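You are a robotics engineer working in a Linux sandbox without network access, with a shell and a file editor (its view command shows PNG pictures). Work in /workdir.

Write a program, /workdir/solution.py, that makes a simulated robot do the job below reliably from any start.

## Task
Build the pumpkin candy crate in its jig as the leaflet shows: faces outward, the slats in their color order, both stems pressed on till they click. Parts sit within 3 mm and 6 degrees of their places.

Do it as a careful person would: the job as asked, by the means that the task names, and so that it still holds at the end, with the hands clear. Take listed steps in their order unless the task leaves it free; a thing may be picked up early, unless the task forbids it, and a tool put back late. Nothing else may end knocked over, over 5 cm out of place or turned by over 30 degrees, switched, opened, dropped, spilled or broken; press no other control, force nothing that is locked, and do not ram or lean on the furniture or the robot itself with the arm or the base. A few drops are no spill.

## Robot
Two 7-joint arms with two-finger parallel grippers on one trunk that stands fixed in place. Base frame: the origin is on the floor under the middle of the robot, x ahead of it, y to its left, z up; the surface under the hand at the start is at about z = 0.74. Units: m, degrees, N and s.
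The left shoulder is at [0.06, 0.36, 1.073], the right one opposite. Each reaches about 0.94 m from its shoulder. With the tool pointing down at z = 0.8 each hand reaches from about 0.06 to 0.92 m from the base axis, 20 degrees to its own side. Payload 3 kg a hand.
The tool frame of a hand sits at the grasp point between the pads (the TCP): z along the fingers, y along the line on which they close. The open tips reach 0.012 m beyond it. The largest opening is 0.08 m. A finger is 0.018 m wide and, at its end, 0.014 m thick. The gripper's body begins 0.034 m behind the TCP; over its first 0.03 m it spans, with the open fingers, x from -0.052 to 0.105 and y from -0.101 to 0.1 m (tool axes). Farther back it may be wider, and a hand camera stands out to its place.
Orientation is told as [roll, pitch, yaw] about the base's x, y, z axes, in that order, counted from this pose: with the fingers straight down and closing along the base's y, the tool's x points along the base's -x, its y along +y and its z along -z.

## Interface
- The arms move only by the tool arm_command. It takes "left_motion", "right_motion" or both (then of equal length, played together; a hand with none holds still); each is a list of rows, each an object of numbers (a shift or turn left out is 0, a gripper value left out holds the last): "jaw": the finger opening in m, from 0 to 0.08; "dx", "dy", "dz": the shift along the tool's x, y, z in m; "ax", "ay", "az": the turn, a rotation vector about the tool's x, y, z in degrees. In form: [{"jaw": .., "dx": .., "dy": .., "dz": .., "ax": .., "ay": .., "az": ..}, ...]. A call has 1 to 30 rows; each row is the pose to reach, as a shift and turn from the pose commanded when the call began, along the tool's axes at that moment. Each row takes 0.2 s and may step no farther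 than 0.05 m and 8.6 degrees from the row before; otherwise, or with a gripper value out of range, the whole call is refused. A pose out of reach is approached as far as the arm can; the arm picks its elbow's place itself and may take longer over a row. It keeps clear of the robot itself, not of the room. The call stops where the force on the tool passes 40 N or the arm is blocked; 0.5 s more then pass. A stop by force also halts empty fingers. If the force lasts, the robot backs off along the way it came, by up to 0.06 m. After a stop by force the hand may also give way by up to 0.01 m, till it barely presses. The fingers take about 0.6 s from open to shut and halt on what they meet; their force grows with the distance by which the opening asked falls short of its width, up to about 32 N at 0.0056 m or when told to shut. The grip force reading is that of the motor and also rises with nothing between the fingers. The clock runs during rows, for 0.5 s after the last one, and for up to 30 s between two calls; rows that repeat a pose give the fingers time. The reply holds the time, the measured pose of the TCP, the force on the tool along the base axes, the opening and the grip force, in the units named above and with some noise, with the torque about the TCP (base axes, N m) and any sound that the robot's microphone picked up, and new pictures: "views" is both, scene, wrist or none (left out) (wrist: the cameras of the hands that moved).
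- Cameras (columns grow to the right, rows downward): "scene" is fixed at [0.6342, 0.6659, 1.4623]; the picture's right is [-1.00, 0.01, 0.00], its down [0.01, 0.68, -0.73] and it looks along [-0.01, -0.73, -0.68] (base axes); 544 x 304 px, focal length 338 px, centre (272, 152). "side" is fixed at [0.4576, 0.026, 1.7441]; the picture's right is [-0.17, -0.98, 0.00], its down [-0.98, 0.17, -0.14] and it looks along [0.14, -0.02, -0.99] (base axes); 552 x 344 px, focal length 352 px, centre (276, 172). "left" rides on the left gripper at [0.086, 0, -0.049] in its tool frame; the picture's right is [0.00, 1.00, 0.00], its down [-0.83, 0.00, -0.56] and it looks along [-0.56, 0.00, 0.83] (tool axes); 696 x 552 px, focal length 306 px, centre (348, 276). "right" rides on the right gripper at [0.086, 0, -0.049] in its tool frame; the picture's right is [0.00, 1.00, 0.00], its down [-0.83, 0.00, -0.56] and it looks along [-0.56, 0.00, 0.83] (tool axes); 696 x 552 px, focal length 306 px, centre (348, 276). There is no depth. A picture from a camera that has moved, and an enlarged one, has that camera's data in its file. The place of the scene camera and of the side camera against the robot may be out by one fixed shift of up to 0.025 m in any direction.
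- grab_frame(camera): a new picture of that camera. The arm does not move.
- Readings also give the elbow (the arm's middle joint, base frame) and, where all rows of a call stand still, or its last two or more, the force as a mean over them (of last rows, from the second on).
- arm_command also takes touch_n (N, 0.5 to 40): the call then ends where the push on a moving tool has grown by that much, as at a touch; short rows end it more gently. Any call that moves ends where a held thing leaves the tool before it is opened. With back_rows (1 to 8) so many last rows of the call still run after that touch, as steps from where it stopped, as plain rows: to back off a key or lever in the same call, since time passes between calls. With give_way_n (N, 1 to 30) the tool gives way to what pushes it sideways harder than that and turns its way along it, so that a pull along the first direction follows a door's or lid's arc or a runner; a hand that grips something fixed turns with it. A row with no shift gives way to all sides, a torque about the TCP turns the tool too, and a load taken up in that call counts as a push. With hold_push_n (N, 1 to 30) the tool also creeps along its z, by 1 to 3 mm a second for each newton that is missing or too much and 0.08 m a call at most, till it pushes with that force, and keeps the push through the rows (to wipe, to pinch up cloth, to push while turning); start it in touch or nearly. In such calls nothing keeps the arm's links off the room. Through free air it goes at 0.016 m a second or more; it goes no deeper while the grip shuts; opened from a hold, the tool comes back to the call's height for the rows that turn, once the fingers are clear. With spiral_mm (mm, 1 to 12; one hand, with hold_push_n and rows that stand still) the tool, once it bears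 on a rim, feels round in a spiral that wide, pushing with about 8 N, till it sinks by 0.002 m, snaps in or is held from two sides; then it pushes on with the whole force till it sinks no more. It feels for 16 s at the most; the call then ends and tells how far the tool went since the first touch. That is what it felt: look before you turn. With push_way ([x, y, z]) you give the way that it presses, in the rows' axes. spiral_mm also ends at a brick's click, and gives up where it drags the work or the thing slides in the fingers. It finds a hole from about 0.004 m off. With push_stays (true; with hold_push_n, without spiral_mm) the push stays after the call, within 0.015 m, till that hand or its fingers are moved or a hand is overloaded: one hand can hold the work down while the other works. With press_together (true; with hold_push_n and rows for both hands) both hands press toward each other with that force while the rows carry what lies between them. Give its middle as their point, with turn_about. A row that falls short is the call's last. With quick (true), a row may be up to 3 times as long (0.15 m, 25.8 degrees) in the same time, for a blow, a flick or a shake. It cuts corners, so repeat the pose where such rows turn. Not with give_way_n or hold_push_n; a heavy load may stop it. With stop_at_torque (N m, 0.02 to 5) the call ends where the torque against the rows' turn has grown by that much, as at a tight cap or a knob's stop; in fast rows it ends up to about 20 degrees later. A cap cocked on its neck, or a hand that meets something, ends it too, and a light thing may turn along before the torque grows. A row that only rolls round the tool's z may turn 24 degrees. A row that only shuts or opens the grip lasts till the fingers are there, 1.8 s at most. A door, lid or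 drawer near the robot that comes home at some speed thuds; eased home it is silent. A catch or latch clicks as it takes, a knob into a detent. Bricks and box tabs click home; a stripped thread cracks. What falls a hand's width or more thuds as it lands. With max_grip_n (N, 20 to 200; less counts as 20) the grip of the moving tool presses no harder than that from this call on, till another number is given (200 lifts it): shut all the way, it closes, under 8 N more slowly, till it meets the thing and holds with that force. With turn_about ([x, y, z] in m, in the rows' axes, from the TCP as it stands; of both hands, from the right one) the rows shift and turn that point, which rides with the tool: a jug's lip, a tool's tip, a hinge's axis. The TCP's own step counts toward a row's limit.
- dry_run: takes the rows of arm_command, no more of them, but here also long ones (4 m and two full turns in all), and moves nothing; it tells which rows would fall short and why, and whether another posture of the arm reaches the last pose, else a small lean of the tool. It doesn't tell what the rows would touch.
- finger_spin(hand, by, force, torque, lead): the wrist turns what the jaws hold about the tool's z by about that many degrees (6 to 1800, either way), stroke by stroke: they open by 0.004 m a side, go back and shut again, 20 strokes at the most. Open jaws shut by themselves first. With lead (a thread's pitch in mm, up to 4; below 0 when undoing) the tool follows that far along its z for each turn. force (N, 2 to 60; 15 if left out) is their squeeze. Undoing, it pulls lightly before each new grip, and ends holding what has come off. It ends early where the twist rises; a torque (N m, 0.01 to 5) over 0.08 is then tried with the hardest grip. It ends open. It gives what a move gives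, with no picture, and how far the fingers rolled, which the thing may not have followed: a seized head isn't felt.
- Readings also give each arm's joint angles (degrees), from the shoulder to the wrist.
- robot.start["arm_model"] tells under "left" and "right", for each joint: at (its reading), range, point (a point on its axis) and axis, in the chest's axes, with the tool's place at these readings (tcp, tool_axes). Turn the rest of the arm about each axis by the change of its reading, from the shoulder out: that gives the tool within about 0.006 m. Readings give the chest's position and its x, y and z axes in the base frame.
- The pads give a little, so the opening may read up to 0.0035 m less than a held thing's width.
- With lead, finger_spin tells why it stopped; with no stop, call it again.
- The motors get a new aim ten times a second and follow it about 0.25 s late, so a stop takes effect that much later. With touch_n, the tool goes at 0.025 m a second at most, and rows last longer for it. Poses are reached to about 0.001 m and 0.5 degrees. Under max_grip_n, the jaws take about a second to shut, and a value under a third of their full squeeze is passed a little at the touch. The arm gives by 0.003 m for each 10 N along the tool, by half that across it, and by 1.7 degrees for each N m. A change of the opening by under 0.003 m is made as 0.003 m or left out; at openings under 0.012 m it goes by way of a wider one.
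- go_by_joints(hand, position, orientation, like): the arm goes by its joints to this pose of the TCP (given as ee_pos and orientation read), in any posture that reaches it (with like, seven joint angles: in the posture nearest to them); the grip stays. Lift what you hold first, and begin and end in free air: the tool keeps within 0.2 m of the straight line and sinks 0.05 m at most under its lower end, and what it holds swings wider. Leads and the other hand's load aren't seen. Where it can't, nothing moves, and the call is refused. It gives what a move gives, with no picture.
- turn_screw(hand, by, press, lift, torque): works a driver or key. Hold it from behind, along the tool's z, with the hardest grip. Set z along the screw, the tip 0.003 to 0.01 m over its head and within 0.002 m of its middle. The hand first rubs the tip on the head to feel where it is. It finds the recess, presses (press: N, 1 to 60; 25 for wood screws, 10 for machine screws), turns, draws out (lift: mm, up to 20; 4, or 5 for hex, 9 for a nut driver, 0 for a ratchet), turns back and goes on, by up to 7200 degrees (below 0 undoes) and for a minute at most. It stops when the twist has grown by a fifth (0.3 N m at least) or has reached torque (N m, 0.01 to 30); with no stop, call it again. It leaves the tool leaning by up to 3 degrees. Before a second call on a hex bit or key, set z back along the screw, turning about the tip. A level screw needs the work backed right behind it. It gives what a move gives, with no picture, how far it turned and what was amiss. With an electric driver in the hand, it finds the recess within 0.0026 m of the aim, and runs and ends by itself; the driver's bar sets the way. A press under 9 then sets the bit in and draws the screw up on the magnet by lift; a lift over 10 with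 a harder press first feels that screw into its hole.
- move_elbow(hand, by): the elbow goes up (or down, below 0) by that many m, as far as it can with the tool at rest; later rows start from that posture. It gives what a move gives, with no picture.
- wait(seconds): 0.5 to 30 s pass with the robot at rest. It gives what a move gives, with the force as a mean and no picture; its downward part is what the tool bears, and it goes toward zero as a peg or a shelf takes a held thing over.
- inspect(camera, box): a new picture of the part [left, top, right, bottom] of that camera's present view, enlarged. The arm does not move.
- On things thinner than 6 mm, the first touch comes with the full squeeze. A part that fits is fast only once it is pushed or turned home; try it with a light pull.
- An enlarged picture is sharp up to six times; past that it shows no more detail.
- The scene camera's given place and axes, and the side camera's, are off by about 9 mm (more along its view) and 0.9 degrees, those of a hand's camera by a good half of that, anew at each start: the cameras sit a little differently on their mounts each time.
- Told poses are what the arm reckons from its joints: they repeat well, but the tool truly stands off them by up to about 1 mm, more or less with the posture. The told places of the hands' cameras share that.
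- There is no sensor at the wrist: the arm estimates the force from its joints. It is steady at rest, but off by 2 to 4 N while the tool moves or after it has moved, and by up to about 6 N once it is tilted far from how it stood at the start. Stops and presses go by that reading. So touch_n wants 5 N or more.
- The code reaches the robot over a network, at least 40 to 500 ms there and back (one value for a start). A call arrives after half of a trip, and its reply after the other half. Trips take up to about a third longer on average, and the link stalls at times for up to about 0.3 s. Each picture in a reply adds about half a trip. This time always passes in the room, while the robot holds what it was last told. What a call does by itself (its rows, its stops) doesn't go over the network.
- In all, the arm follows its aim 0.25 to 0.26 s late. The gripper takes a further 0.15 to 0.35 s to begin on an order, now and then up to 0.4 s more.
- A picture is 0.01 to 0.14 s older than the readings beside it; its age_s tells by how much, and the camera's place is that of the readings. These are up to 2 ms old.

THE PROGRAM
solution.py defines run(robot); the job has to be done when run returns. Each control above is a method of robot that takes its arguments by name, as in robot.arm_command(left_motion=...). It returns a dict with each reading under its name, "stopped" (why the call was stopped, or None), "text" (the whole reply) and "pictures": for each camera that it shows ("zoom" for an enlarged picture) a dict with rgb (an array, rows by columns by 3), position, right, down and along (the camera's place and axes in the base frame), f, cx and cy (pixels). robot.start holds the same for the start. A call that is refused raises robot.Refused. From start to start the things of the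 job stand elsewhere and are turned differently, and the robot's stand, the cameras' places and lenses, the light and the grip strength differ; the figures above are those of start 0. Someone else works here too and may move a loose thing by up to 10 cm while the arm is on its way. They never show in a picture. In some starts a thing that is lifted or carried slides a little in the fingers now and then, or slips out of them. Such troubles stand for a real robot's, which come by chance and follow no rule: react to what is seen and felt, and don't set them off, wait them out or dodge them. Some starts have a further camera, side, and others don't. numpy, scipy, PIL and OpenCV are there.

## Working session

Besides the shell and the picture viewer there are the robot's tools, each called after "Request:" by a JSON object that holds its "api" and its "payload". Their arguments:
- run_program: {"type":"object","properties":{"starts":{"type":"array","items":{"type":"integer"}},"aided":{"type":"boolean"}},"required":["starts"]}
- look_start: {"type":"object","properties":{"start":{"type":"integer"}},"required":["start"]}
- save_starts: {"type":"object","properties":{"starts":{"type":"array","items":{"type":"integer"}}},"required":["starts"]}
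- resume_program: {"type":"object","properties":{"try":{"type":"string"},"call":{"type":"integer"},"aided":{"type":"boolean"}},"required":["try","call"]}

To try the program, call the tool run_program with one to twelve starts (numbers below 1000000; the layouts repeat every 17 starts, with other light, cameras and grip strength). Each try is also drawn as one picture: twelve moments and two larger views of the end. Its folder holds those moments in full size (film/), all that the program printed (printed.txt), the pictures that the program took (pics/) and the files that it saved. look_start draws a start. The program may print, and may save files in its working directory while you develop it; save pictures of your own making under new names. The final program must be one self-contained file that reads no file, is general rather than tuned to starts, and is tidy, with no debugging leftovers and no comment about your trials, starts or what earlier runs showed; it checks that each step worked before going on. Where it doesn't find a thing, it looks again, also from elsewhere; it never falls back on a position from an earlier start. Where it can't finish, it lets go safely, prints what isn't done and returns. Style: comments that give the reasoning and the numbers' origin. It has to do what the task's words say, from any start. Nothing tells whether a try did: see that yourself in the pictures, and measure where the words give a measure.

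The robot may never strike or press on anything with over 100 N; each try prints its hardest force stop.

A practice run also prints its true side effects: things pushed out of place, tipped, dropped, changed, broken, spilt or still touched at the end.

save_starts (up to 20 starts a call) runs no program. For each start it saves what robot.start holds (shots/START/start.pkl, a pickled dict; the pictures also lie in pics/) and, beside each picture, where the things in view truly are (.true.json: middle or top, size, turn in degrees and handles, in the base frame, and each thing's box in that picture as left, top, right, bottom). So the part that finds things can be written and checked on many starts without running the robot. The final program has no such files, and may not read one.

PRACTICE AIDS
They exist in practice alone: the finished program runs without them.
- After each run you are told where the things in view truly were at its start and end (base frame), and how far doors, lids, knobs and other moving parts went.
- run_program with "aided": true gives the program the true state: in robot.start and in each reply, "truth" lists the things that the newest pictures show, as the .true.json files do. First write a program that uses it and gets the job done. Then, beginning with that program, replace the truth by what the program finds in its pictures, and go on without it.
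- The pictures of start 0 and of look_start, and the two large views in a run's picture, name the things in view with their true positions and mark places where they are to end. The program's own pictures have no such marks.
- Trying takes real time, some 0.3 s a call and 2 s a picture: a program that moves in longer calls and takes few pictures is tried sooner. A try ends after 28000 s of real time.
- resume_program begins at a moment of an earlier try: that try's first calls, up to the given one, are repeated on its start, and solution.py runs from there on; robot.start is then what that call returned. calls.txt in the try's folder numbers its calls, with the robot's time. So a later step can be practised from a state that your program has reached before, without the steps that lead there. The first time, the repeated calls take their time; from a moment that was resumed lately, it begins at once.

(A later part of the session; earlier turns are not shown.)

```bash
cd /workdir && cat src/e_plan.py
```

```text
# ---------------------------------------------------------------- choosing a hand and a grip

@dataclass(eq=False)
class Seat:
    """Where a part belongs, and some heights above that."""
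    where: callable
    clear: float  # from here up it is free of everything
    entry: float  # here it begins to mate
    drops: tuple = (0,)  # here it may be let go, if the hand has no room to follow it all the way
    lead: tuple = None  # from the seat to a spot beside the crate, up to which the part is carried low
    cost: float = 0.0
    turns: list = None  # in which the part may sit there, if not in all of its own


@dataclass
class Plan:
    """A hand that takes a part at its starting pose, and may bring it to a seat."""
    arm: Arm
    grip: Grip
    start: np.ndarray
    cost: float
    seat: Seat = None
    turn: np.ndarray = None
    drop: float = 0.0
    giver: Arm = None  # the hand that it is taken from

    def goal(self, height=0.0):
        return raised(self.seat.where() @ self.turn, height)


def strain(arm, T):
    """A cost for working at T: near full stretch, near the last joint's stops or leaning far, the arm is less exact."""
    if T[2, 2] > -0.3 or arm.sign * T[1, 3] < -240:  # beyond that the other hand is parked
        return np.inf
    slack, turned = min(arm.slack(T), arm.slack(raised(T, 90))), arm.lean_and_yaw(T)[2]
    if slack < 2 or turned > 155:
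        return np.inf
    return 0.25 * max(0, 30 - slack) + 0.05 * max(0, turned - 110) + 25 * max(0, T[2, 2] + 0.65)


def meeting(giver, held, taken, swing):
    """The pose for a part between two hands with these grips: before the robot, each hand leaning to its own side."""
    a, b = held[:3, 2], taken[:3, 2]
    down = a + b + 1e-6
    across = put(taken, (0, 0, -200)) - put(held, (0, 0, -200))  # from wrist to wrist
    ahead = np.cross(down, across) * -giver.sign + 1e-6
    axes = np.array([ahead, np.cross(ahead, down), -down])
    T = np.eye(4)
    T[:3, :3] = axes / np.linalg.norm(axes, axis=1, keepdims=True)
    return pose(*put(giver.stand.T, (-170, 0, 150)), yaw=swing) @ T @ pose(*-(held + taken)[:3, 3] / 2)


def meetings(giver, held, takers):
    """The plans for those of the (arm, grip) pairs that are not the giver's to take a part from it."""
    for (taker, grip), swing in product(takers, (0, -35, 35)):
        if taker is not giver and held.T[:3, 2] @ grip.T[:3, 2] > -0.8:  # else neither could point downward
            T = meeting(giver, held.T, grip.T, swing)
            if (cost := grip.cost + abs(swing) / 10 + strain(giver, T @ held.T) + strain(taker, T @ grip.T)) < np.inf:
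                yield Plan(taker, grip, T, cost, giver=giver)


def squeeze(held, plan):
    """A cost for the lack of room between two hands, as one comes for the part and the other withdraws."""
    given, taken, gap = plan.start @ held.T, plan.start @ plan.grip.T, 20
    for A, B in [(given @ pose(z=-d), taken) for d in (0, 25, 50)] + [(given, backed(taken, d)) for d in (20, 40, 60)]:
        gap = clearance(hand(Body(A), held.opening), hand(Body(B), plan.grip.opening), gap)
        if gap < 5:
            return np.inf
    return (20 - gap) / 3


class Planner:
    """Finds the cheapest way to move one part among the given bodies. The costs only rank the ways."""

    def __init__(self, part, bodies, gap=Grip.gap, skews=(0,)):
        self.part, self.bodies = part, bodies
        self.grips = [replace(grip, T=turn @ grip.T @ pose(roll=skew), cost=grip.cost + abs(skew) / 5, skew=skew)
                      for grip, turn, skew in product(part.kind.grips, part.kind.turns, skews)]
        if part.kind.name == 'stem':  # however it lies, it can be pinched from above
            for yaw, roll in product(range(0, 180, 15), (0, -20, 20)):
                frame = inv(part.world) @ pose(*part.centre, roll=roll, yaw=yaw)
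                self.grips += [replace(g, cost=g.cost + 1 + abs(roll) / 4, true=False) for g in stem_grips(frame)]
        for grip in self.grips:
            grip.gap = gap

    def untried(self, T):
        """What has failed once is not tried again."""
        return not any((apart(T, failed) < (8, 20)).all() for failed in self.part.failed)

    def gap(self, T, opening, *more):
        """The narrowest gap, up to 5 mm, round a hand on its way to or from T."""
        gap = 5
        for distance in (0, 15, 35, 60, 90):
            if gap > 0:
                gap = clearance(hand(Body(backed(T, distance)), opening), [*self.bodies, *more], gap)
        return gap

    def crowding(self, grip, T):
        """A cost for the lack of room for a hand that takes or leaves the part at T."""
        shut_fingers = hand(Body(T @ grip.T), grip.width)[:2]
        if clearance(shut_fingers, self.bodies, 1) < 0:
            return np.inf
        gap = self.gap(T @ grip.T, grip.opening, Body(T, self.part.shape))
        return 1.5 * (5 - gap) if gap > 0 else np.inf

    def takings(self, arms):
        """The plans that only take the part from where it is. A round one can always be met level from its sides."""
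        start, is_round = self.part.world, self.part.kind.axis is not None
        grips = [grip for grip in self.grips if self.untried(T := start @ grip.T) and (abs(T[2, 1]) < 0.35 or not is_round)]
        return [Plan(arm, grip, start, cost) for arm, grip in product(arms, grips)
                if (cost := grip.cost + strain(arm, start @ grip.T)) < np.inf]

    def placings(self, plan, seats):
        """The plans that carry this one on to a seat."""
        arm, here = plan.arm, plan.start @ plan.grip.T
        seats = [seat for seat in seats if plan.grip.true or not seat.entry]
        for seat, turn in [(seat, turn) for seat in seats for turn in seat.turns or self.part.kind.turns]:
            there = seat.where() @ turn @ plan.grip.T
            if (cost := plan.cost + seat.cost + strain(arm, there)) < np.inf:
                spin = abs(arm.lean_and_yaw(here)[1] - arm.lean_and_yaw(there)[1])
                cost += 0.03 * spin + 0.003 * apart(here, there)[0]
                for drop in seat.drops:
                    yield replace(plan, cost=cost + 0.75 * drop, seat=seat, turn=turn, drop=drop)

    def cheapest(self, plans, room, seats=None, finishers=None):
        """The best of the plans, once room and reach are checked; room gives the cost of taking the part by a plan.

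        With seats, it has to go on to one of them. With finishers, one of those has to be able to take over.
        """
        best, limit, known = None, np.inf, {}
        ways = [(way, plan) for plan in plans for way in ([plan] if seats is None else self.placings(plan, seats))]
        for way, plan in sorted(ways, key=lambda pair: pair[0].cost):
            if way.cost >= limit:
                break
            if id(plan) not in known:
                known[id(plan)] = room(plan)
            here = way.start @ way.grip.T
            cost, poses = way.cost + known[id(plan)], [] if way.arm.load else [backed(here, 60), here, raised(here, 40)]
            if cost < limit and seats:
                cost += self.crowding(way.grip, way.goal(way.drop))
                poses += [way.goal(height) @ way.grip.T for height in (way.seat.clear + 15, way.drop)]
            if (cost < limit and (finishers is None or self.passes_on(way, finishers)) and way.arm.reaches(*poses)
                    and (not way.giver or way.giver.reaches(way.start @ inv(self.part.T)))):
                best, limit = replace(way, cost=cost), cost
        return best

    def fetch(self, arms, seats=None, finishers=None):
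        """The plan to take the part from where it lies."""
        return self.cheapest(self.takings(arms), lambda plan: self.crowding(plan.grip, plan.start), seats, finishers)

    def place(self, arm, seats):
        """The plan for the hand that holds the part, as it really sits in the fingers."""
        held = replace(arm.grip, T=inv(self.part.T))
        return self.cheapest([Plan(arm, held, self.part.world, 0)], lambda plan: 0, seats)

    def relay(self, giver, taker, seats=None, finishers=None):
        """The plan for the other hand to take the part over in the air."""
        held = replace(giver.grip, T=inv(self.part.T))

        def room(plan):
            cost = squeeze(held, plan)
            return cost + self.crowding(plan.grip, plan.start) if cost < np.inf else cost

        return self.cheapest(meetings(giver, held, product([taker], self.grips)), room, seats, finishers)

    def finishers(self, arms, seats):
        """Up to twelve grips of each hand with which it could seat the part, in each of the part's turns."""
        found, kind = [], self.part.kind
        for arm in arms:
            ways = [way for grip in kind.grips for way in self.placings(Plan(arm, grip, np.eye(4), grip.cost), seats)
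                    if way.drop == max(way.seat.drops)]
            ways.sort(key=attrgetter('cost'))
            roomy = (way.grip for way in ways if self.crowding(way.grip, way.goal(way.drop)) < np.inf)
            found += [(arm, replace(grip, T=turn @ grip.T)) for grip in islice(roomy, 12) for turn in kind.turns]
        return found

    def passes_on(self, plan, finishers):
        """Whether one of the finishers could take the part over from this plan's grip, with 8 mm between the hands."""
        return any(squeeze(plan.grip, relay) < 4 for relay in meetings(plan.arm, plan.grip, finishers))

    def pushers(self, way):
        """Poses for shut fingertips 4 mm behind the part's tail: upright or leaning, in line with it or a little aside."""
        middle, X, across = self.part.centre, put(self.part.T, self.part.shape.points), np.cross(way, (0, 0, 1))
        in_line = X[np.abs((X - middle) @ across) < 14]  # with the tips, as they push at its middle
        tail = in_line[in_line @ way < (in_line @ way).min() + 3]
        back = middle + way * ((tail @ way).min() - middle @ way) + across * ((tail - middle) @ across).mean()
        heading = np.degrees(np.arctan2(way[1], way[0]))
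        for yaw, roll, pitch, aside in product(range(0, 360, 90), TILTS + (-45, 45), (0, -20, 20), (0, -6, 6)):
            R = pose(roll=roll, pitch=pitch, yaw=heading) @ pose(yaw=yaw) @ DOWN
            tips = put(R, box(18, 31, (6, 12)))
            x, y, _ = back + aside * across - tips.mean(0) - way * (4 + (tips @ way).max() - tips.mean(0) @ way)
            yield pose(x, y, tail[:, 2].min() + 2.5 - tips[:, 2].min()) @ R

    def sliding_ways(self):
        """The level ways, along the part or along the crate's walls, in which it would slide and not roll."""
        part, ways = self.part, []
        X, axes = put(part.T, part.shape.corners), np.vstack([part.T[:3, :3].T, np.eye(3)])
        for axis in np.vstack([axes, -axes]):
            way = axis * (1, 1, 0) / (np.hypot(*axis[:2]) + 1e-9)
            rolls = abs(way @ axes[0]) < 0.85 if part.kind.name == 'dowel' else np.ptp(X @ way) < np.ptp(X[:, 2]) + 2
            if abs(axis[2]) < 0.5 and (part.kind.name == 'stem' or not rolls) and all(way @ w < 0.999 for w in ways):
                ways.append(way)
        return ways

    def shove(self, arms):
        """A push that slides a hemmed-in part to where it can be taken: the arm, its first pose, and its shift."""
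        part, start, best = self.part, self.part.T, (np.inf, None)
        for way in self.sliding_ways():
            pushers = [(T, self.gap(T, 0, part)) for T in self.pushers(way) if self.untried(T)]
            plans = [None]
            for distance in range(10, 131, 10):
                end, shift = pose(*way * distance) @ start, pose(*way * (distance - 1))
                pushers = [(T, clearance(hand(Body(shift @ T), 0), self.bodies, gap)) for T, gap in pushers if gap > 1.5]
                # The best pusher stands upright and has room, all the way and as it is drawn out again.
                ranked = sorted(((strain(arm, T) + strain(arm, shift @ T) + 20 * T[2, 2] - 2 * gap, arm, T)
                                 for (T, gap), arm in product(pushers, arms) if gap > 1.5), key=itemgetter(0))
                blocked = clearance([Body(raised(end, 1.5), part.shape)], self.bodies, 1) < -3
                if not ranked or blocked or put(end, part.middle)[0] < -240:  # keep it off the table's edge
                    break
                part.T = end
                plans.append(self.fetch(arms))
                part.T = start
                # The push ends between two places where it can be taken. If there are none, a long one changes most.
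                cost = max(plan.cost for plan in plans[-2:]) + distance / 15 if all(plans[-2:]) else 200 - distance
                for effort, arm, T in ranked if cost < best[0] else []:
                    if effort < np.inf and self.gap(shift @ T, 0) > 1.5 and arm.reaches(T, shift @ T):
                        best = cost, (arm, T, shift)
                        break
        return best[1]
```

```bash
cd /workdir && sed -n 1,345p src/f_job.py
```

```text
# ---------------------------------------------------------------- the job

# The chamfers guide a part in from about 1.4 off. If one keeps catching, the cameras may err: it is tried to each side.
AIMS = ((0, 0), (0, 0), (0.7, 0.7), (-0.7, -0.7), (0.7, -0.7), (-0.7, 0.7))
# Levels of support: edges laid on a picture by chance get about 0.1, those of a true fit 0.3 to 0.7.
SEEN, FOUND, SURE = 0.2, 0.25, 0.5
# The left camera's wide looks, as x and y of their targets, heading and slope. The right one's are their mirror images.
SURVEY = ((-60, 130, 0, 56), (-30, 330, -20, 70), (-60, 200, -75, 45), (-60, 60, -25, 35), (-80, 60, 50, 56))
EVERYTHING = box(2000, 2000, 0)  # more than a picture holds
# Free spots before the jig for a stem, which is best laid with its top toward the robot.
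LAY_BYS = [(pose(x, y, BOARD_Z, yaw=yaw) @ pose(10) @ LYING, abs(yaw) / 5)
           for (x, y), yaw in product(((-112, -80), (-112, 80), (-190, -85), (-190, 85)), range(-90, 91, 30))]


class Job:
    """The kit as far as it is known, the two arms, and the work of looking and building."""

    def __init__(self, robot):
        self.robot = robot
        self.stand = Body(np.eye(4))  # the robot's place against the kit
        self.arms = self.left, self.right = [Arm(robot, side, self.stand) for side in ('left', 'right')]
        self.fixtures = [Body(np.eye(4), shape) for shape in (FLOOR, BOARD, RACK, RESTS, CLEATS, RAILS, TABLE)]
        self.floor, self.board, self.rack = self.fixtures[:3]
        # The board's slots fix where the parts wait; each one is looked at before it is taken.
        self.ends = [Part('end', pose(15, y, -2)) for y in (-190, -275)]
        self.dividers = [Part('divider', pose(-145, y, -2)) for y in (-190, -275)]
        self.slats = [Part('slat', pose(x, 235, -4, yaw=90)) for x in NOTCHES]
        self.dowel = Part('dowel', pose(-156, 0, -4, yaw=90))
        self.stems = [Part('stem', pose(-155, 122, -7), pose(-155, -122, -7)) for _ in range(2)]
        self.parts = self.ends + self.dividers + self.slats + [self.dowel] + self.stems
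        self.placed, self.first_views = {}, []  # placed tells each finished part's seat

    def other(self, arm):
        return self.right if arm is self.left else self.left

    def holder(self, part):
        return next((arm for arm in self.arms if arm.load is part), None)

    def scene(self, *without):
        return self.fixtures + [part for part in self.parts if not part.lost and part not in without]

    def obstacles(self, arm):
        return self.scene(arm.load) + self.other(arm).hand()

    def travel(self, arm, goal, jaw=None, land=True):
        arm.tool.T = np.eye(4)
        arm.travel(goal, self.obstacles(arm), jaw, land)

    def withdraw(self, arm):
        if arm.load:  # it keeps low over the board
            return self.travel(arm, pose(-130, 270 * arm.sign, 100, yaw=-45 * arm.sign) @ DOWN, land=False)
        post = aimed((-50, 40 * arm.sign, 0), -60 * arm.sign, 45, 600)
        if apart(arm.tool.world, post)[0] > 10:
            self.travel(arm, post)
        arm.straighten()

    def park(self, *arms):
        """Takes the hands out of each other's way, the higher one first."""
        for arm in sorted(arms, key=lambda arm: -arm.tool.world[2, 3]):
            try:
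                self.withdraw(arm)
            except NoWay:
                arm.untangle()
                self.withdraw(arm)

    # ------------------------------------------------------------ looking

    def picture(self, arm, points):
        arm.tool.T = np.eye(4)
        return arm.picture(points, arm.hand()[:3] + self.other(arm).hand())

    def watch(self, arm, target, stations, screens=()):
        """Takes the camera to the first (heading, slope, distance) from which the target is in plain view."""
        hands = self.other(arm).hand()
        for heading, slope, distance in stations:
            T = aimed(target, heading, slope, distance)
            eye, moving = put(T, MOUNT[:3, 3]), hand(Body(T), arm.opening)
            hidden = any(body.meets(eye, [target], 10)[0] < 1 for body in hands[2:]) or any(
                body.meets(eye, [target])[0] < 1 - 25 / distance for body in screens)
            if (arm.slack(T) > 10 and not hidden and clearance(moving, hands, 60) >= 60
                    and clearance(moving, self.scene()) >= 30 and arm.reaches(T)):
                self.travel(arm, T)
                return True
        return False

    def find_kit(self):
        """Finds the board anywhere in view by its colours: dark floor and slats, orange ends, pale wood."""
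        swatches = [((95, 65, 50), product(range(-50, 51, 20), range(-95, 96, 19), [0])),
                    ((235, 190, 125), product((-125, -105, -85, 85, 100), range(-140, 141, 20), [BOARD_Z])),
                    ((200, 85, 20), product(range(-35, 66, 25), (-190, -275), (50, 75, 100))),
                    ((65, 65, 55), product(NOTCHES, range(175, 296, 30), [3]))]
        X, expected = map(np.array, zip(*[(p, np.log(np.add(c, 25))) for c, points in swatches for p in points]))
        expected -= expected.mean(0)
        for x, y in ((-250, 220), (-330, 330)):
            for arm in self.arms:
                arm.move(pose(x, y * arm.sign, 300) @ DOWN, step=40)
            views = [self.picture(arm, EVERYTHING) for arm in self.arms]

            def match(poses):
                total = 0
                for view in views:
                    uv = view.pixels(spread(poses, X))
                    inside = view.within(uv)[..., None]
                    seen = sample(cv2.GaussianBlur(view.image, (0, 0), 1.5), uv) * inside
                    seen -= seen.sum(1, keepdims=True) / inside.sum(1, keepdims=True).clip(1) * inside
                    total = total + (seen * expected).sum((1, 2)) / np.sqrt((seen ** 2).sum((1, 2)) + 5)
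                return total

            guesses = nudge(RNG.uniform(-1, 1, (20000, 6)) * [200, 350, 0, 0, 0, 180])
            self.stand.T = inv(hunt(match, guesses, np.array([15, 15, 0, 0, 0, 6]), 7))
            free = {self.stand: (6, 6, 1, 0, 0, 1), **{arm.mount: MOUNT_PLAY for arm in self.arms}}
            fit(list(product(views, self.landmarks())), free, self.scene(), (16, 8, 0))
            if support(views, self.floor, self.scene()) > 0.3:
                return views
            self.stand.T = np.eye(4)
        raise Trouble('the kit is nowhere in view')

    def landmarks(self):
        """What stands still and has clear edges."""
        return [self.floor, self.board, self.rack] + [
            part for part in self.parts if part.parent is None and not part.lost and part.kind.name != 'stem']

    def survey(self):
        """Wide pictures of the board and the table round it, from all sides."""
        views = []
        for arm in self.arms:
            self.park(self.other(arm))
            for x, y, heading, slope in SURVEY:
                stations = [(heading * arm.sign, slope, distance) for distance in (300, 350, 400)]
                if self.watch(arm, (x, y * arm.sign, 0), stations):
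                    views.append(self.picture(arm, EVERYTHING))
        self.park(*self.arms)
        return views

    def calibrate(self):
        """Fits the kit's place and both cameras' mounts to pictures from all round; turned views tell them apart."""
        views = self.find_kit() + self.survey()
        free = {self.stand: (3, 3, 1.5, 0.1, 0.1, 0.5), **{arm.mount: MOUNT_PLAY for arm in self.arms}}
        fit(list(product(views, self.landmarks())), free, self.scene(), (10, 5))
        for end in self.ends:
            self.find_face(end, views)
        free.update({view.tool: np.multiply(ARM_PLAY, 0.5) for view in views})
        fit(list(product(views, self.landmarks())), free, self.scene(), (0, 0))
        return views

    def regroup(self):
        """Draws both hands back, and looks whether the board has been shifted: it only lies on the table."""
        self.park(*self.arms)
        views, before = [self.picture(arm, box(400, 660, 0)) for arm in self.arms], self.stand.T
        fits = []
        for shift, turn, spans in ((0.01, 0, (0,)), (6, 1, (16, 6, 0)), (30, 3, (70, 25, 8, 0))):
            self.stand.T = before
            free = {self.stand: (shift, shift, 0, 0, 0, turn)}
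            fit(list(product(views, self.landmarks())), free, self.scene(), spans)
            seen = np.mean([support(views, body, self.scene()) for body in (self.board, self.rack)])
            fits.append((seen - 0.1 * bool(turn), self.stand.T))  # a shift has to be clearly the better fit
        self.stand.T = max(fits, key=itemgetter(0))[1]

    def colours(self, views, body, X):
        """The colours (as logarithms) of these points of the body, wherever they are seen."""
        X = put(body.world, X)
        seen = [sample(view.image, view.pixels(X))[view.sees(X, self.scene(), body)] for view in views]
        return np.vstack(seen + [np.empty((0, 3))])

    def looks_at(self, part, views):
        """The views at hand and then, if those have not settled the question, close-ups of the part."""
        yield views
        yield self.close_ups(part.centre, part.size + 30)

    def find_face(self, end, views):
        """Turns the end's model so that its +y is the side with the black eyes and mouth."""
        for views in self.looks_at(end, views):
            dark = []
            for y in (10, -10):
                red = self.colours(views, end, list(product(range(-38, 39, 2), [y], range(20, 93, 2))))[:, 0]
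                # A face blackens about a quarter of this field, a back none of it; unseen counts as in between.
                dark.append(np.mean(red < np.percentile(red, 70) - 0.6) if len(red) > 700 else 0.08)
            if abs(dark[0] - dark[1]) > 0.03:
                end.T = end.T @ pose(yaw=180 * (dark[1] > dark[0]))
                return
        end.lost = True
        raise Trouble("an end's face cannot be told from its back")

    def sort_slats(self, views):
        """Puts the slats in the leaflet's order: black, green, purple. Green less blue tells the three apart."""
        X = list(product(range(-70, 71, 5), (-3, 3), (3, 6, 9)))
        for views in self.looks_at(self.slats[2], views):
            tint = {slat: np.median(self.colours(views, slat, X), axis=0) @ (0, 1, -1) for slat in self.slats}
            purple, black, green = np.reshape(sorted(self.slats, key=tint.get), (3, 2))
            if min(tint[black[0]] - tint[purple[1]], tint[green[0]] - tint[black[1]]) > 0.08:
                self.slats = [*black, *green, *purple]
                for slat, colour in zip(self.slats, np.repeat(['black', 'green', 'purple'], 2)):
                    slat.rename(colour + ' slat')
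                return
        raise Trouble('the slats are not two each of three colours')

    def frame(self, arm, points):
        """A picture of the points and what is round them, with the tool's true place fitted to the landmarks."""
        view = self.picture(arm, np.vstack([points + corner for corner in box(50, 50, 30)]))
        fit(list(product([view], self.landmarks())), {view.tool: ARM_PLAY}, self.scene(), (3,))
        return view

    def settle(self, part, views, play):
        """Fits the part to the views, looking farther afield only while the fit is poor. Gives its support."""
        scene, holder, fits = self.scene(), part.parent, []
        pivot = Body(np.eye(4), parent=holder) if holder else Body(pose(*part.centre))
        part.ride_on(pivot)
        start, reach = pivot.T, max(play[:3])
        for scale, spans in ((1, (0, 0)), (1, (3 * reach, reach)), (3, (8 * reach, 3 * reach, reach))):
            pivot.T = start
            fit(list(product(views, [part])), {pivot: np.multiply(play, scale)}, scene, spans)
            fits.append((support(views, part, scene) - 0.02 * len(fits), pivot.T))
            if len(fits) > 1 and max(fit[0] for fit in fits) > SURE:
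                break
        pivot.T = max(fits, key=itemgetter(0))[1]
        free = {pivot: np.multiply(play, 0.5), **{view.tool: ARM_PLAY for view in views}}
        free.update({end: SEAT_PLAY for end in self.ends if end in self.placed and end is not part})
        fit(list(product(views, [body for body in self.landmarks() if body is not part] + [part])), free, scene, (0, 0))
        part.ride_on(holder)
        return support(views, part, scene)

    def trial(self, part, views, T, play):
        """Fits the part from a guessed pose, and gives its support and pose."""
        tools = [view.tool.T for view in views]
        part.T, part.lost = T, False
        seen = self.settle(part, views, play)
        for view, tool in zip(views, tools):  # a wrong guess must not bend the next one
            view.tool.T = tool
        return seen, part.T

    def measure(self, part, arms, play):
        """Looks at the part where it should be. Tells whether it is there."""
        points = put(part.world, part.shape.corners)
        return self.settle(part, [self.frame(arm, points) for arm in arms], play) > SEEN

    def confirm(self, part, arm, play):
        if not self.measure(part, [arm], play):
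            part.lost = True
            raise Trouble('it is not where it was')

    def close_ups(self, target, size):
        """Up to four pictures of a spot, from well apart."""
        views = []
        for arm in sorted(self.arms, key=lambda arm: -arm.sign * target[1]):
            self.park(self.other(arm))
            for heading, slope in ((-70, 55), (0, 40), (0, 85), (70, 55), (-130, 60)):
                stations = [(heading * arm.sign + turn, slope + steeper, distance + size) for steeper in (0, 15, -15)
                            for distance in (150, 230) for turn in (0, -20, 20) if slope + steeper < 90]
                if len(views) < 4 and self.watch(arm, target, stations, self.scene()):
                    views.append(self.frame(arm, target + box(size, size, 0)))
            if len(views) > 2:
                break
        return views

    def spots(self, part, views):
        """Places to look for the part: below where it was last, then where wide pictures show its tint."""
        if part.T is not None:
            yield part.centre * (1, 1, 0)
        traces, tried = [Traces(view, part, self.scene()) for view in views or self.survey()], []
        for trace in traces if part.T is not None else []:
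            earlier = min(self.first_views, key=lambda view: apart(view.tool.world, trace.view.tool.world) @ (1, 5))
            trace.discount(Traces(earlier, part, self.scene()))

        def allowed(poses):
            return np.all([np.linalg.norm(poses[:, :3, 3] - spot, axis=1) > part.size / 2 for spot in tried], axis=0)

        for _ in range(3):
            tried.append(put(track_down(part, traces, allowed), part.middle))
            yield tried[-1]

    def guesses(self, part, views, spot, likely):
        """Poses that the part may have near the spot: the likely ones, then some by its traces, well apart."""
        traces, tried = [Traces(view, part, self.scene()) for view in views], []

        def allowed(poses):
            fresh = [((poses[:, :3, :3] * T[:3, :3]).sum((1, 2)) < 1 + 2 * np.cos(np.radians(30)))
                     | (np.linalg.norm(poses[:, :3, 3] - put(T, part.middle), axis=1) > part.size / 3) for T in tried]
            return (np.linalg.norm(poses[:, :3, 3] - spot, axis=1) < part.size + 30) & np.all(fresh, axis=0)

        yield from [T for T in likely if T is not None and allowed(T[None])[0]]
        for _ in range(2 if part in self.stems else 4):
            T = track_down(part, traces, allowed)
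            tried += [T @ turn for turn in part.kind.turns]
            yield T

    def recognise(self, part, views, spot, slots):
        """Puts the part's model where its edges fit best near the spot. Gives the support, or 0 if it isn't there."""
        start = part.T

        def tried(T):
            seen, T = self.trial(part, views, T, LOOSE_PLAY)
            if any(part.near(twin.world, 5) for twin in self.scene(part) if twin.shape is part.shape):
                return 0, T
            # A true fit neither hovers nor cuts into anything, though it may lie on a thing that isn't modelled.
            if not any(part.near(slot, 3) for slot in slots):
                seen -= 0.04 * np.clip(abs(clearance([part], self.scene(part))) - 2.5, 0, 5)
            return seen, T

        best = SEEN, start
        for T in self.guesses(part, views, spot, [start, *slots]):
            best = max(best, tried(T), key=itemgetter(0))
            if best[0] > SURE:
                break
        for doubles in part.kind.doubles if best[0] > SEEN else []:
            best = max(best, *[tried(best[1] @ double) for double in doubles], key=itemgetter(0))
        part.lost = best[0] < FOUND
        part.T = start if part.lost else best[1]
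        return 0 if part.lost else best[0]

    def find(self, part, seats=(), views=None):
        """Finds a part that may lie anywhere and anyhow: by its traces from afar, then by its edges from near."""
        slots = [*part.homes, *[seat.where() for seat in seats]]
        for spot in self.spots(part, views):
            for _ in range(2):  # if it turns out to lie at the pictures' edge, they are taken anew
                part.lost, near = True, self.close_ups(spot, part.size + 30)
                best = len(near) > 1 and self.recognise(part, near, spot, slots)
                if not best or np.hypot(*(part.centre - spot)[:2]) < 50:
                    break
                spot = part.centre
            if best:
                part.play, seen = REST_PLAY, part.T
                # Shadows can bend the fit of a thin part, so its height and slope are taken from what it rests on.
                for _ in range(3):
                    part.rest(self.scene(part))
                if self.settle(part, near, REST_PLAY) < best - 0.06:
                    part.T, part.play = seen, LOOSE_PLAY
                if part in self.ends:
                    self.find_face(part, near)
                return part.level()
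        raise Trouble('it is nowhere to be seen')

    # ------------------------------------------------------------ moving a part

    def grasp(self, part, arm, grip):
        """Looks at the part once more from 60 mm off, and closes the fingers on it."""
        giver = self.holder(part)
        part.failed.append(part.world @ grip.T)  # till it has worked
        self.travel(arm, backed(part.world @ grip.T, 60), grip.opening)
        if giver:
            self.measure_held(part)
        else:
            self.confirm(part, arm, part.play)
        goal = part.world @ grip.T
        arm.move(backed(goal, 45))
        there = arm.feel_down(goal)
```

```bash
cd /workdir && sed -n 346,664p src/f_job.py
```

```text
        if there:
            arm.set_jaws(0)
        # A stem that is met at a slant turns between the pads, to as little as its girth.
        if not there or not min(grip.width, 22 if part in self.stems else np.inf) - 4 < arm.opening < grip.width + 4:
            self.let_go(arm, grip, 60)
            part.lost = not giver
            raise Trouble('the fingers did not close on it')
        part.failed.pop()
        if giver:
            giver.unload()
        arm.load, arm.grip = part, replace(grip, T=grip.T @ pose(roll=-grip.skew), skew=0)
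        part.T, part.parent = inv(arm.grip.T), arm.tool

    def pick(self, part, plan):
        self.grasp(part, plan.arm, plan.grip)
        plan.arm.move(raised(plan.arm.tool.world, 25), step=6)

    def let_go(self, arm, grip, distance):
        arm.unload()
        arm.set_jaws(grip.opening)
        arm.move(backed(arm.tool.world, distance), step=10)

    def hand_over(self, part, plan):
        giver = self.other(plan.arm)
        self.travel(giver, plan.start @ inv(part.T))
        self.grasp(part, plan.arm, plan.grip)
        giver.set_jaws(giver.grip.opening)
        giver.move(giver.tool.world @ pose(z=-70), step=10)
        self.park(giver)

    def push(self, part, arm, T, shift):
        part.failed.append(T)  # till it has worked
        self.travel(arm, backed(T, 40), 0)
        there = arm.feel_down(T)
        begun = arm.tool.world
        if there and not arm.move(shift @ begun, step=4, touch=12):
            part.failed.pop()
        way = shift[:3, 3] / np.linalg.norm(shift[:3, 3])
        gone = max(0, (arm.tool.world - begun)[:3, 3] @ way - 4)
        part.T, part.lost = pose(*gone * way) @ part.T, True
        arm.move(backed(pose(*-2 * way) @ arm.tool.world, 50), step=5, touch=15)

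    def patches(self, part, spots):
        """Seats at those of the (pose, cost) spots on the board that leave room round the part."""
        others = [body for body in self.scene(part) if body.shape not in (BOARD, TABLE)]
        return [Seat(T.copy, 15, 0, cost=cost + (15 - gap) / 2, turns=[pose()])
                for T, cost in spots if (gap := clearance([Body(T, part.shape)], others, 15)) > 4]

    def set_down(self, arm):
        """Lays the held part on a free patch of the board. It may roll or tip there, so it has to be found again."""
        part, planner = arm.load, Planner(arm.load, self.scene(arm.load))
        X = put(part.world, part.shape.corners)
        as_it_hangs = [(pose(x, y, BOARD_Z, yaw=yaw) @ pose(*-X.mean(0)[:2], -X[:, 2].min()) @ part.world, 0)
                       for x, y, yaw in product((-180, -115, -50), range(-280, 281, 40), range(0, 360, 15))]
        plan = (part in self.stems and planner.place(arm, self.patches(part, LAY_BYS))
                or planner.place(arm, self.patches(part, as_it_hangs)))
        if not plan:
            raise Trouble('there is nowhere to lay it')
        self.travel(arm, plan.goal(20) @ plan.grip.T)
        arm.move(plan.goal(0.5) @ plan.grip.T, step=3, touch=8)
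        self.let_go(arm, arm.grip, 60)
        part.lost = True

    def measure_held(self, part, play=GRIP_PLAY):
        """Looks at a held part with both cameras. If it isn't as it was, it has swung round between the pads."""
        start = part.T
        if self.measure(part, self.arms, play):
            return
        views = [self.frame(arm, put(part.parent.world, box(*[1.5 * part.size] * 3))) for arm in self.arms]
        swung = [self.trial(part, views, swing @ start, GRIP_PLAY) for swing in wheeled(6, *range(-120, 121, 15))]
        seen, T = max(swung, key=itemgetter(0))
        part.T = T if seen > SEEN else start
        raise Trouble('it has swung round in the fingers' if seen > SEEN else 'it is not seen in the fingers')

    def line_up(self, part, arm, goal, play):
        """Brings the part to the goal, till the cameras find it within the joint's play of 0.4 mm.

        The arm itself scatters by about as much, so a little more is allowed each time.
        """
        for tolerance in (0.4, 0.5, 0.6, 0.7, 0.8, 1.0):
            arm.move(goal @ inv(part.T), step=6, touch=12)
            self.measure_held(part, play)
            miss = part.miss(goal)
            if np.abs(miss[:, :2].mean(0)).max() < tolerance and np.abs(miss).max() < tolerance + 0.8:
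                return
        raise Trouble('it will not line up')

    def lower(self, part, plan, height):
        """Moves the part straight up or down to so far above its seat, and tells whether it got there."""
        arm = plan.arm
        arm.move(raised(arm.tool.world, plan.goal(height)[2, 3] - part.world[2, 3]), step=4, touch=12)
        self.measure_held(part)
        return (np.abs(part.miss(plan.goal(max(height, 0)))) < (4, 4, 2.5)).all()

    def bring_over(self, part, plan):
        """Carries the part to above its seat, and sets the other hand's camera to watch it from the side."""
        arm, seat, watcher = plan.arm, plan.seat, self.other(plan.arm)
        if seat.lead:
            self.travel(arm, pose(*seat.lead) @ plan.goal() @ inv(part.T), land=False)
        self.travel(arm, plan.goal(seat.clear + 15) @ inv(part.T))
        stations = [(-watcher.sign * heading, slope, distance)
                    for distance, slope, heading in product((320, 390), (35, 45), (50, 35, 65, 20, 80))]
        self.watch(watcher, put(plan.goal(seat.entry), part.shape.corners.mean(0)), stations)
        self.measure_held(part)
        if (apart(part.T, inv(plan.grip.T)) > (3, 4)).any():
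            held = replace(plan.grip, T=inv(part.T))
            if Planner(part, self.scene(part)).crowding(held, plan.goal(plan.drop)) == np.inf:
                raise Trouble('it has slid too far in the fingers')

    def insert(self, part, plan):
        arm, seat = plan.arm, plan.seat
        self.bring_over(part, plan)
        for aim in AIMS:
            self.line_up(part, arm, pose(*aim) @ plan.goal(seat.clear + 3), GRIP_PLAY)
            if seat.entry < seat.clear:  # down there the crate hides most of it
                self.line_up(part, arm, pose(*aim) @ plan.goal(seat.entry + 3), FIRM_PLAY)
            # A long way down is begun with a short one: a part that has caught on a rim shows by lagging behind.
            if (seat.entry < 25 or self.lower(part, plan, seat.entry - 9)) and self.lower(part, plan, plan.drop or -1):
                self.let_go(arm, plan.grip, min(seat.clear + 30, 90))
                part.T = plan.goal()
                part.lost = not self.measure(part, self.arms, DROP_PLAY)
                return
            self.lower(part, plan, seat.clear + 10)
        raise Trouble('it will not go in')

    def carry_on(self, part, arm, seats):
        """Takes a held part one stage on: into a seat, or else to where it can be gripped anew."""
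        planner, other = Planner(part, self.scene(part)), self.other(arm)
        plan = planner.place(arm, seats)
        if not plan and part not in self.stems:
            self.park(*self.arms)  # from here neither arm is in the way of the other's dry runs
            plan = (planner.place(arm, seats) or planner.relay(arm, other, seats)
                    or planner.relay(arm, other, finishers=planner.finishers([arm], seats))  # there and back
                    or planner.relay(arm, other))
        if not plan:
            self.set_down(arm)
        elif plan.arm is arm:
            self.insert(part, plan)
        else:
            self.hand_over(part, plan)

    def take_for_seat(self, part, seats):
        """Picks the part up, unless it sits in a seat. Then it counts as placed, and this tells so."""
        for seat in seats:
            if part.sits(seat.where()):
                if part in self.stems:
                    self.press(part)
                self.placed[part] = seat
                return True
        planners = [Planner(part, self.scene(part), gap) for gap in (7, 3.5)]

        def plans():
            """Straight to a seat if it can be; else a stem is laid out anew, and any other part changes hands."""
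            yield from (planner.fetch(self.arms, seats) for planner in planners)
            onward = ({'seats': self.patches(part, LAY_BYS)} if part in self.stems
                      else {'finishers': planners[0].finishers(self.arms, seats)})
            yield from (planner.fetch(self.arms, **goal) for goal, planner in product((onward, {}), planners))
            if part.kind.axis is None:  # it may lean too far for the hand to lean with it
                yield Planner(part, self.scene(part), 12, (-45, -30, -15, 15, 30, 45)).fetch(self.arms)

        if plan := next(filter(None, plans()), None):
            self.pick(part, plan)
        elif push := planners[1].shove(self.arms):
            self.push(part, *push)
        else:
            part.lost = True
            raise Trouble('no hand can get at it')

    def take_aside(self, stem, _):
        """Picks a stem up now if it would be harder to get at beside the finished crate. Tells if there is no need."""
        if stem.world[0, 3] < -95:  # there it is open to the robot's side
            return True
        now, later = (Planner(stem, bodies).fetch(self.arms, self.patches(stem, LAY_BYS))
                      for bodies in (self.scene(stem), self.fixtures + [Body(np.eye(4), CRATE)]))
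        if not now or later and later.cost < now.cost + 3:
            return True
        self.pick(stem, now)

    def deliver(self, part, seats, take):
        """Goes on from whatever state the part is in, held, lost or lying, till there is no more need to take it.

        Tells whether there was trouble on the way.
        """
        troubles = in_a_row = 0
        for _ in range(20):
            try:
                if in_a_row:
                    self.regroup()
                arm = self.holder(part)
                if arm and in_a_row > 1:  # what has failed twice is begun afresh, with a new look and a new grip
                    self.set_down(arm)
                elif arm:
                    self.carry_on(part, arm, seats)
                else:
                    if part.lost:
                        self.find(part, seats)
                    self.park(*self.arms)
                    if take(part, seats):
                        return troubles > 0
                in_a_row = 0
            except Trouble as trouble:
                print(f'Trouble with the {part.name}: {trouble}.')
                troubles, in_a_row = troubles + 1, in_a_row + 1
                if troubles == 7:
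                    break
        raise Trouble(f'the {part.name} could not be put in place')

    def clicks(self):
        return self.left.clicks + self.right.clicks

    def press(self, stem):
        """Presses the stem on with shut fingertips, harder each time, till it clicks."""
        poses = [pose(*put(stem.world, (0, 0, 28 + 12)), yaw=yaw) @ DOWN for yaw in range(0, 360, 90)]
        arm, T = min(product(self.arms, poses), key=lambda way: strain(*way) + 0.01 * way[0].lean_and_yaw(way[1])[2])
        self.travel(arm, raised(T, 30), 0)
        self.confirm(stem, arm, SEAT_PLAY)
        for push in (18, 27, 35, 35):  # such fits take 5 to about 25 N, and the arm itself stops at 40
            if self.clicks() <= len(set(self.stems) & set(self.placed)):
                arm.move(raised(T, 2))
                arm.move(raised(T, -26), step=1.5, touch=push)  # the arm gives by 3 mm for each 10 N
                arm.move(raised(T, 30))
        self.confirm(stem, arm, SEAT_PLAY)

    def between_ends(self, x, z):
        """The pose of a part that spans the two ends as they really stand, so far from their middles."""
        a, b = sorted((put(end.world, (x * end.world[0, 0], 0, 100)) for end in self.ends), key=lambda p: p[1])
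        return pose(*(a + b)[:2] / 2, z, yaw=np.degrees(np.arctan2(*(b - a)[1::-1])))

    def stem_hole(self, side):
        return max((end.world @ STEM_HOLE for end in self.ends), key=lambda T: side * T[1, 3])

    def steps(self):
        """The leaflet's steps: the parts of each, and their seats."""
        # The ends' tenons are 15 long, and their faces look outward.
        yield self.ends, [Seat(partial(pose, 0, 82 * side, yaw=90 - 90 * side), 15, 15) for side in (1, -1)]
        for level in range(3):
            z = 13 + 26 * level
            entry = 106 + 13 - z  # the slat's lower edge meets the grooves' lips at 106
            yield self.slats[2 * level:2 * level + 2], [
                Seat(partial(self.between_ends, x, z), entry, entry, drops=(0, 4, 8)) for x in (48, -48)]
        # A divider has only 2.5 mm to either side as its tenon passes the slats' top edges at 78.
        yield self.dividers, [Seat(partial(pose, 0, y), 78 + 15, 15, (6, 8, 10), lead=(-125, 0, 0)) for y in (24, -24)]
        # The dowel rests on the notches' floors at 98.5, below the ends' tops at 112.
        yield [self.dowel], [Seat(partial(self.between_ends, 0, 98.5 + 6), 13.5, 13.5)]
        # A stem's peg is 10 long, and is only pressed home once the hand has let go of it.
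        yield self.stems, [Seat(partial(self.stem_hole, side), 10, 10, (1.5, 3.5), lead=(-110, 45 * side, -112))
                           for side in (1, -1)]

    def review(self):
        """Looks the crate over. A part that has been knocked out of its seat no longer counts as placed."""
        views = self.close_ups(np.array([0, 0, 70]), 130)
        for part, seat in list(self.placed.items()):
            shown = sum(len(view.outline(part, self.scene())[0]) for view in views)
            if shown > 100 and support(views, part, self.scene()) < 0.75 * SEEN:
                seated = part.T
                with suppress(Trouble):
                    self.find(part, [seat])
                if part.lost or part.near(seated, 10):  # much of it is hidden, so only a clear sight elsewhere counts
                    part.T, part.lost = seated, False
                else:
                    print(f'The {part.name} is out of its place.')
                    del self.placed[part]

    def build(self):
        views = self.first_views = self.calibrate()
        self.sort_slats(views)
        with suppress(Trouble):  # a stem that isn't seen now is looked for again once the rack is empty
            for stem in self.stems:
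                self.find(stem, views=views)
        self.park(*self.arms)
        order = [(part, parts, seats) for parts, seats in self.steps() for part in parts]
        for _ in range(len(order) + 4):  # up to four parts may have to be put in again
            part, parts, seats = next(entry for entry in order if entry[0] not in self.placed)
            for stem in self.stems:
                if part in self.ends and not stem.lost:
                    self.deliver(stem, [], self.take_aside)
            seats = [seat for seat in seats if seat not in self.placed.values()]
            self.weigh(seats, [twin for twin in parts if twin is not part and twin not in self.placed], part)
            if self.deliver(part, seats, self.take_for_seat) or len(self.placed) == len(order):
                self.review()
            if len(self.placed) == len(order):
                return
        raise Trouble('parts keep coming out of their places')

    def weigh(self, seats, twins, part):
        """Gives each seat the cost of what taking it leaves for the part's twin."""
        for seat, other in zip(seats, seats[::-1]):
            seat.cost = 0
            for twin in twins:
                left = [replace(other, cost=0)]
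                plan = not twin.lost and Planner(twin, self.scene(twin, part)).fetch(self.arms, left)
                seat.cost = plan.cost if plan else 50

    def leave(self):
        """Takes both hands clear. What one of them still holds is first laid on the board."""
        for arm in sorted(self.arms, key=lambda arm: arm.load is not None):
            try:
                self.park(arm)
                if arm.load:
                    self.set_down(arm)
                    self.park(arm)
            except (Trouble, self.robot.Refused) as trouble:
                print(f'The {arm.side} hand could not withdraw: {trouble}.')

    def report(self):
        missing = [part.name for part in self.parts if part not in self.placed]
        if missing:
            return 'Not in place: ' + ', '.join(missing) + '.'
        return 'The crate is built.' if self.clicks() >= 2 else 'All parts are in place, but a stem did not click.'


def run(robot):
    job = Job(robot)
    try:
        job.build()
    except (Trouble, robot.Refused) as trouble:
        print(f'Giving up: {trouble}.')
    job.leave()
    print(job.report())
```

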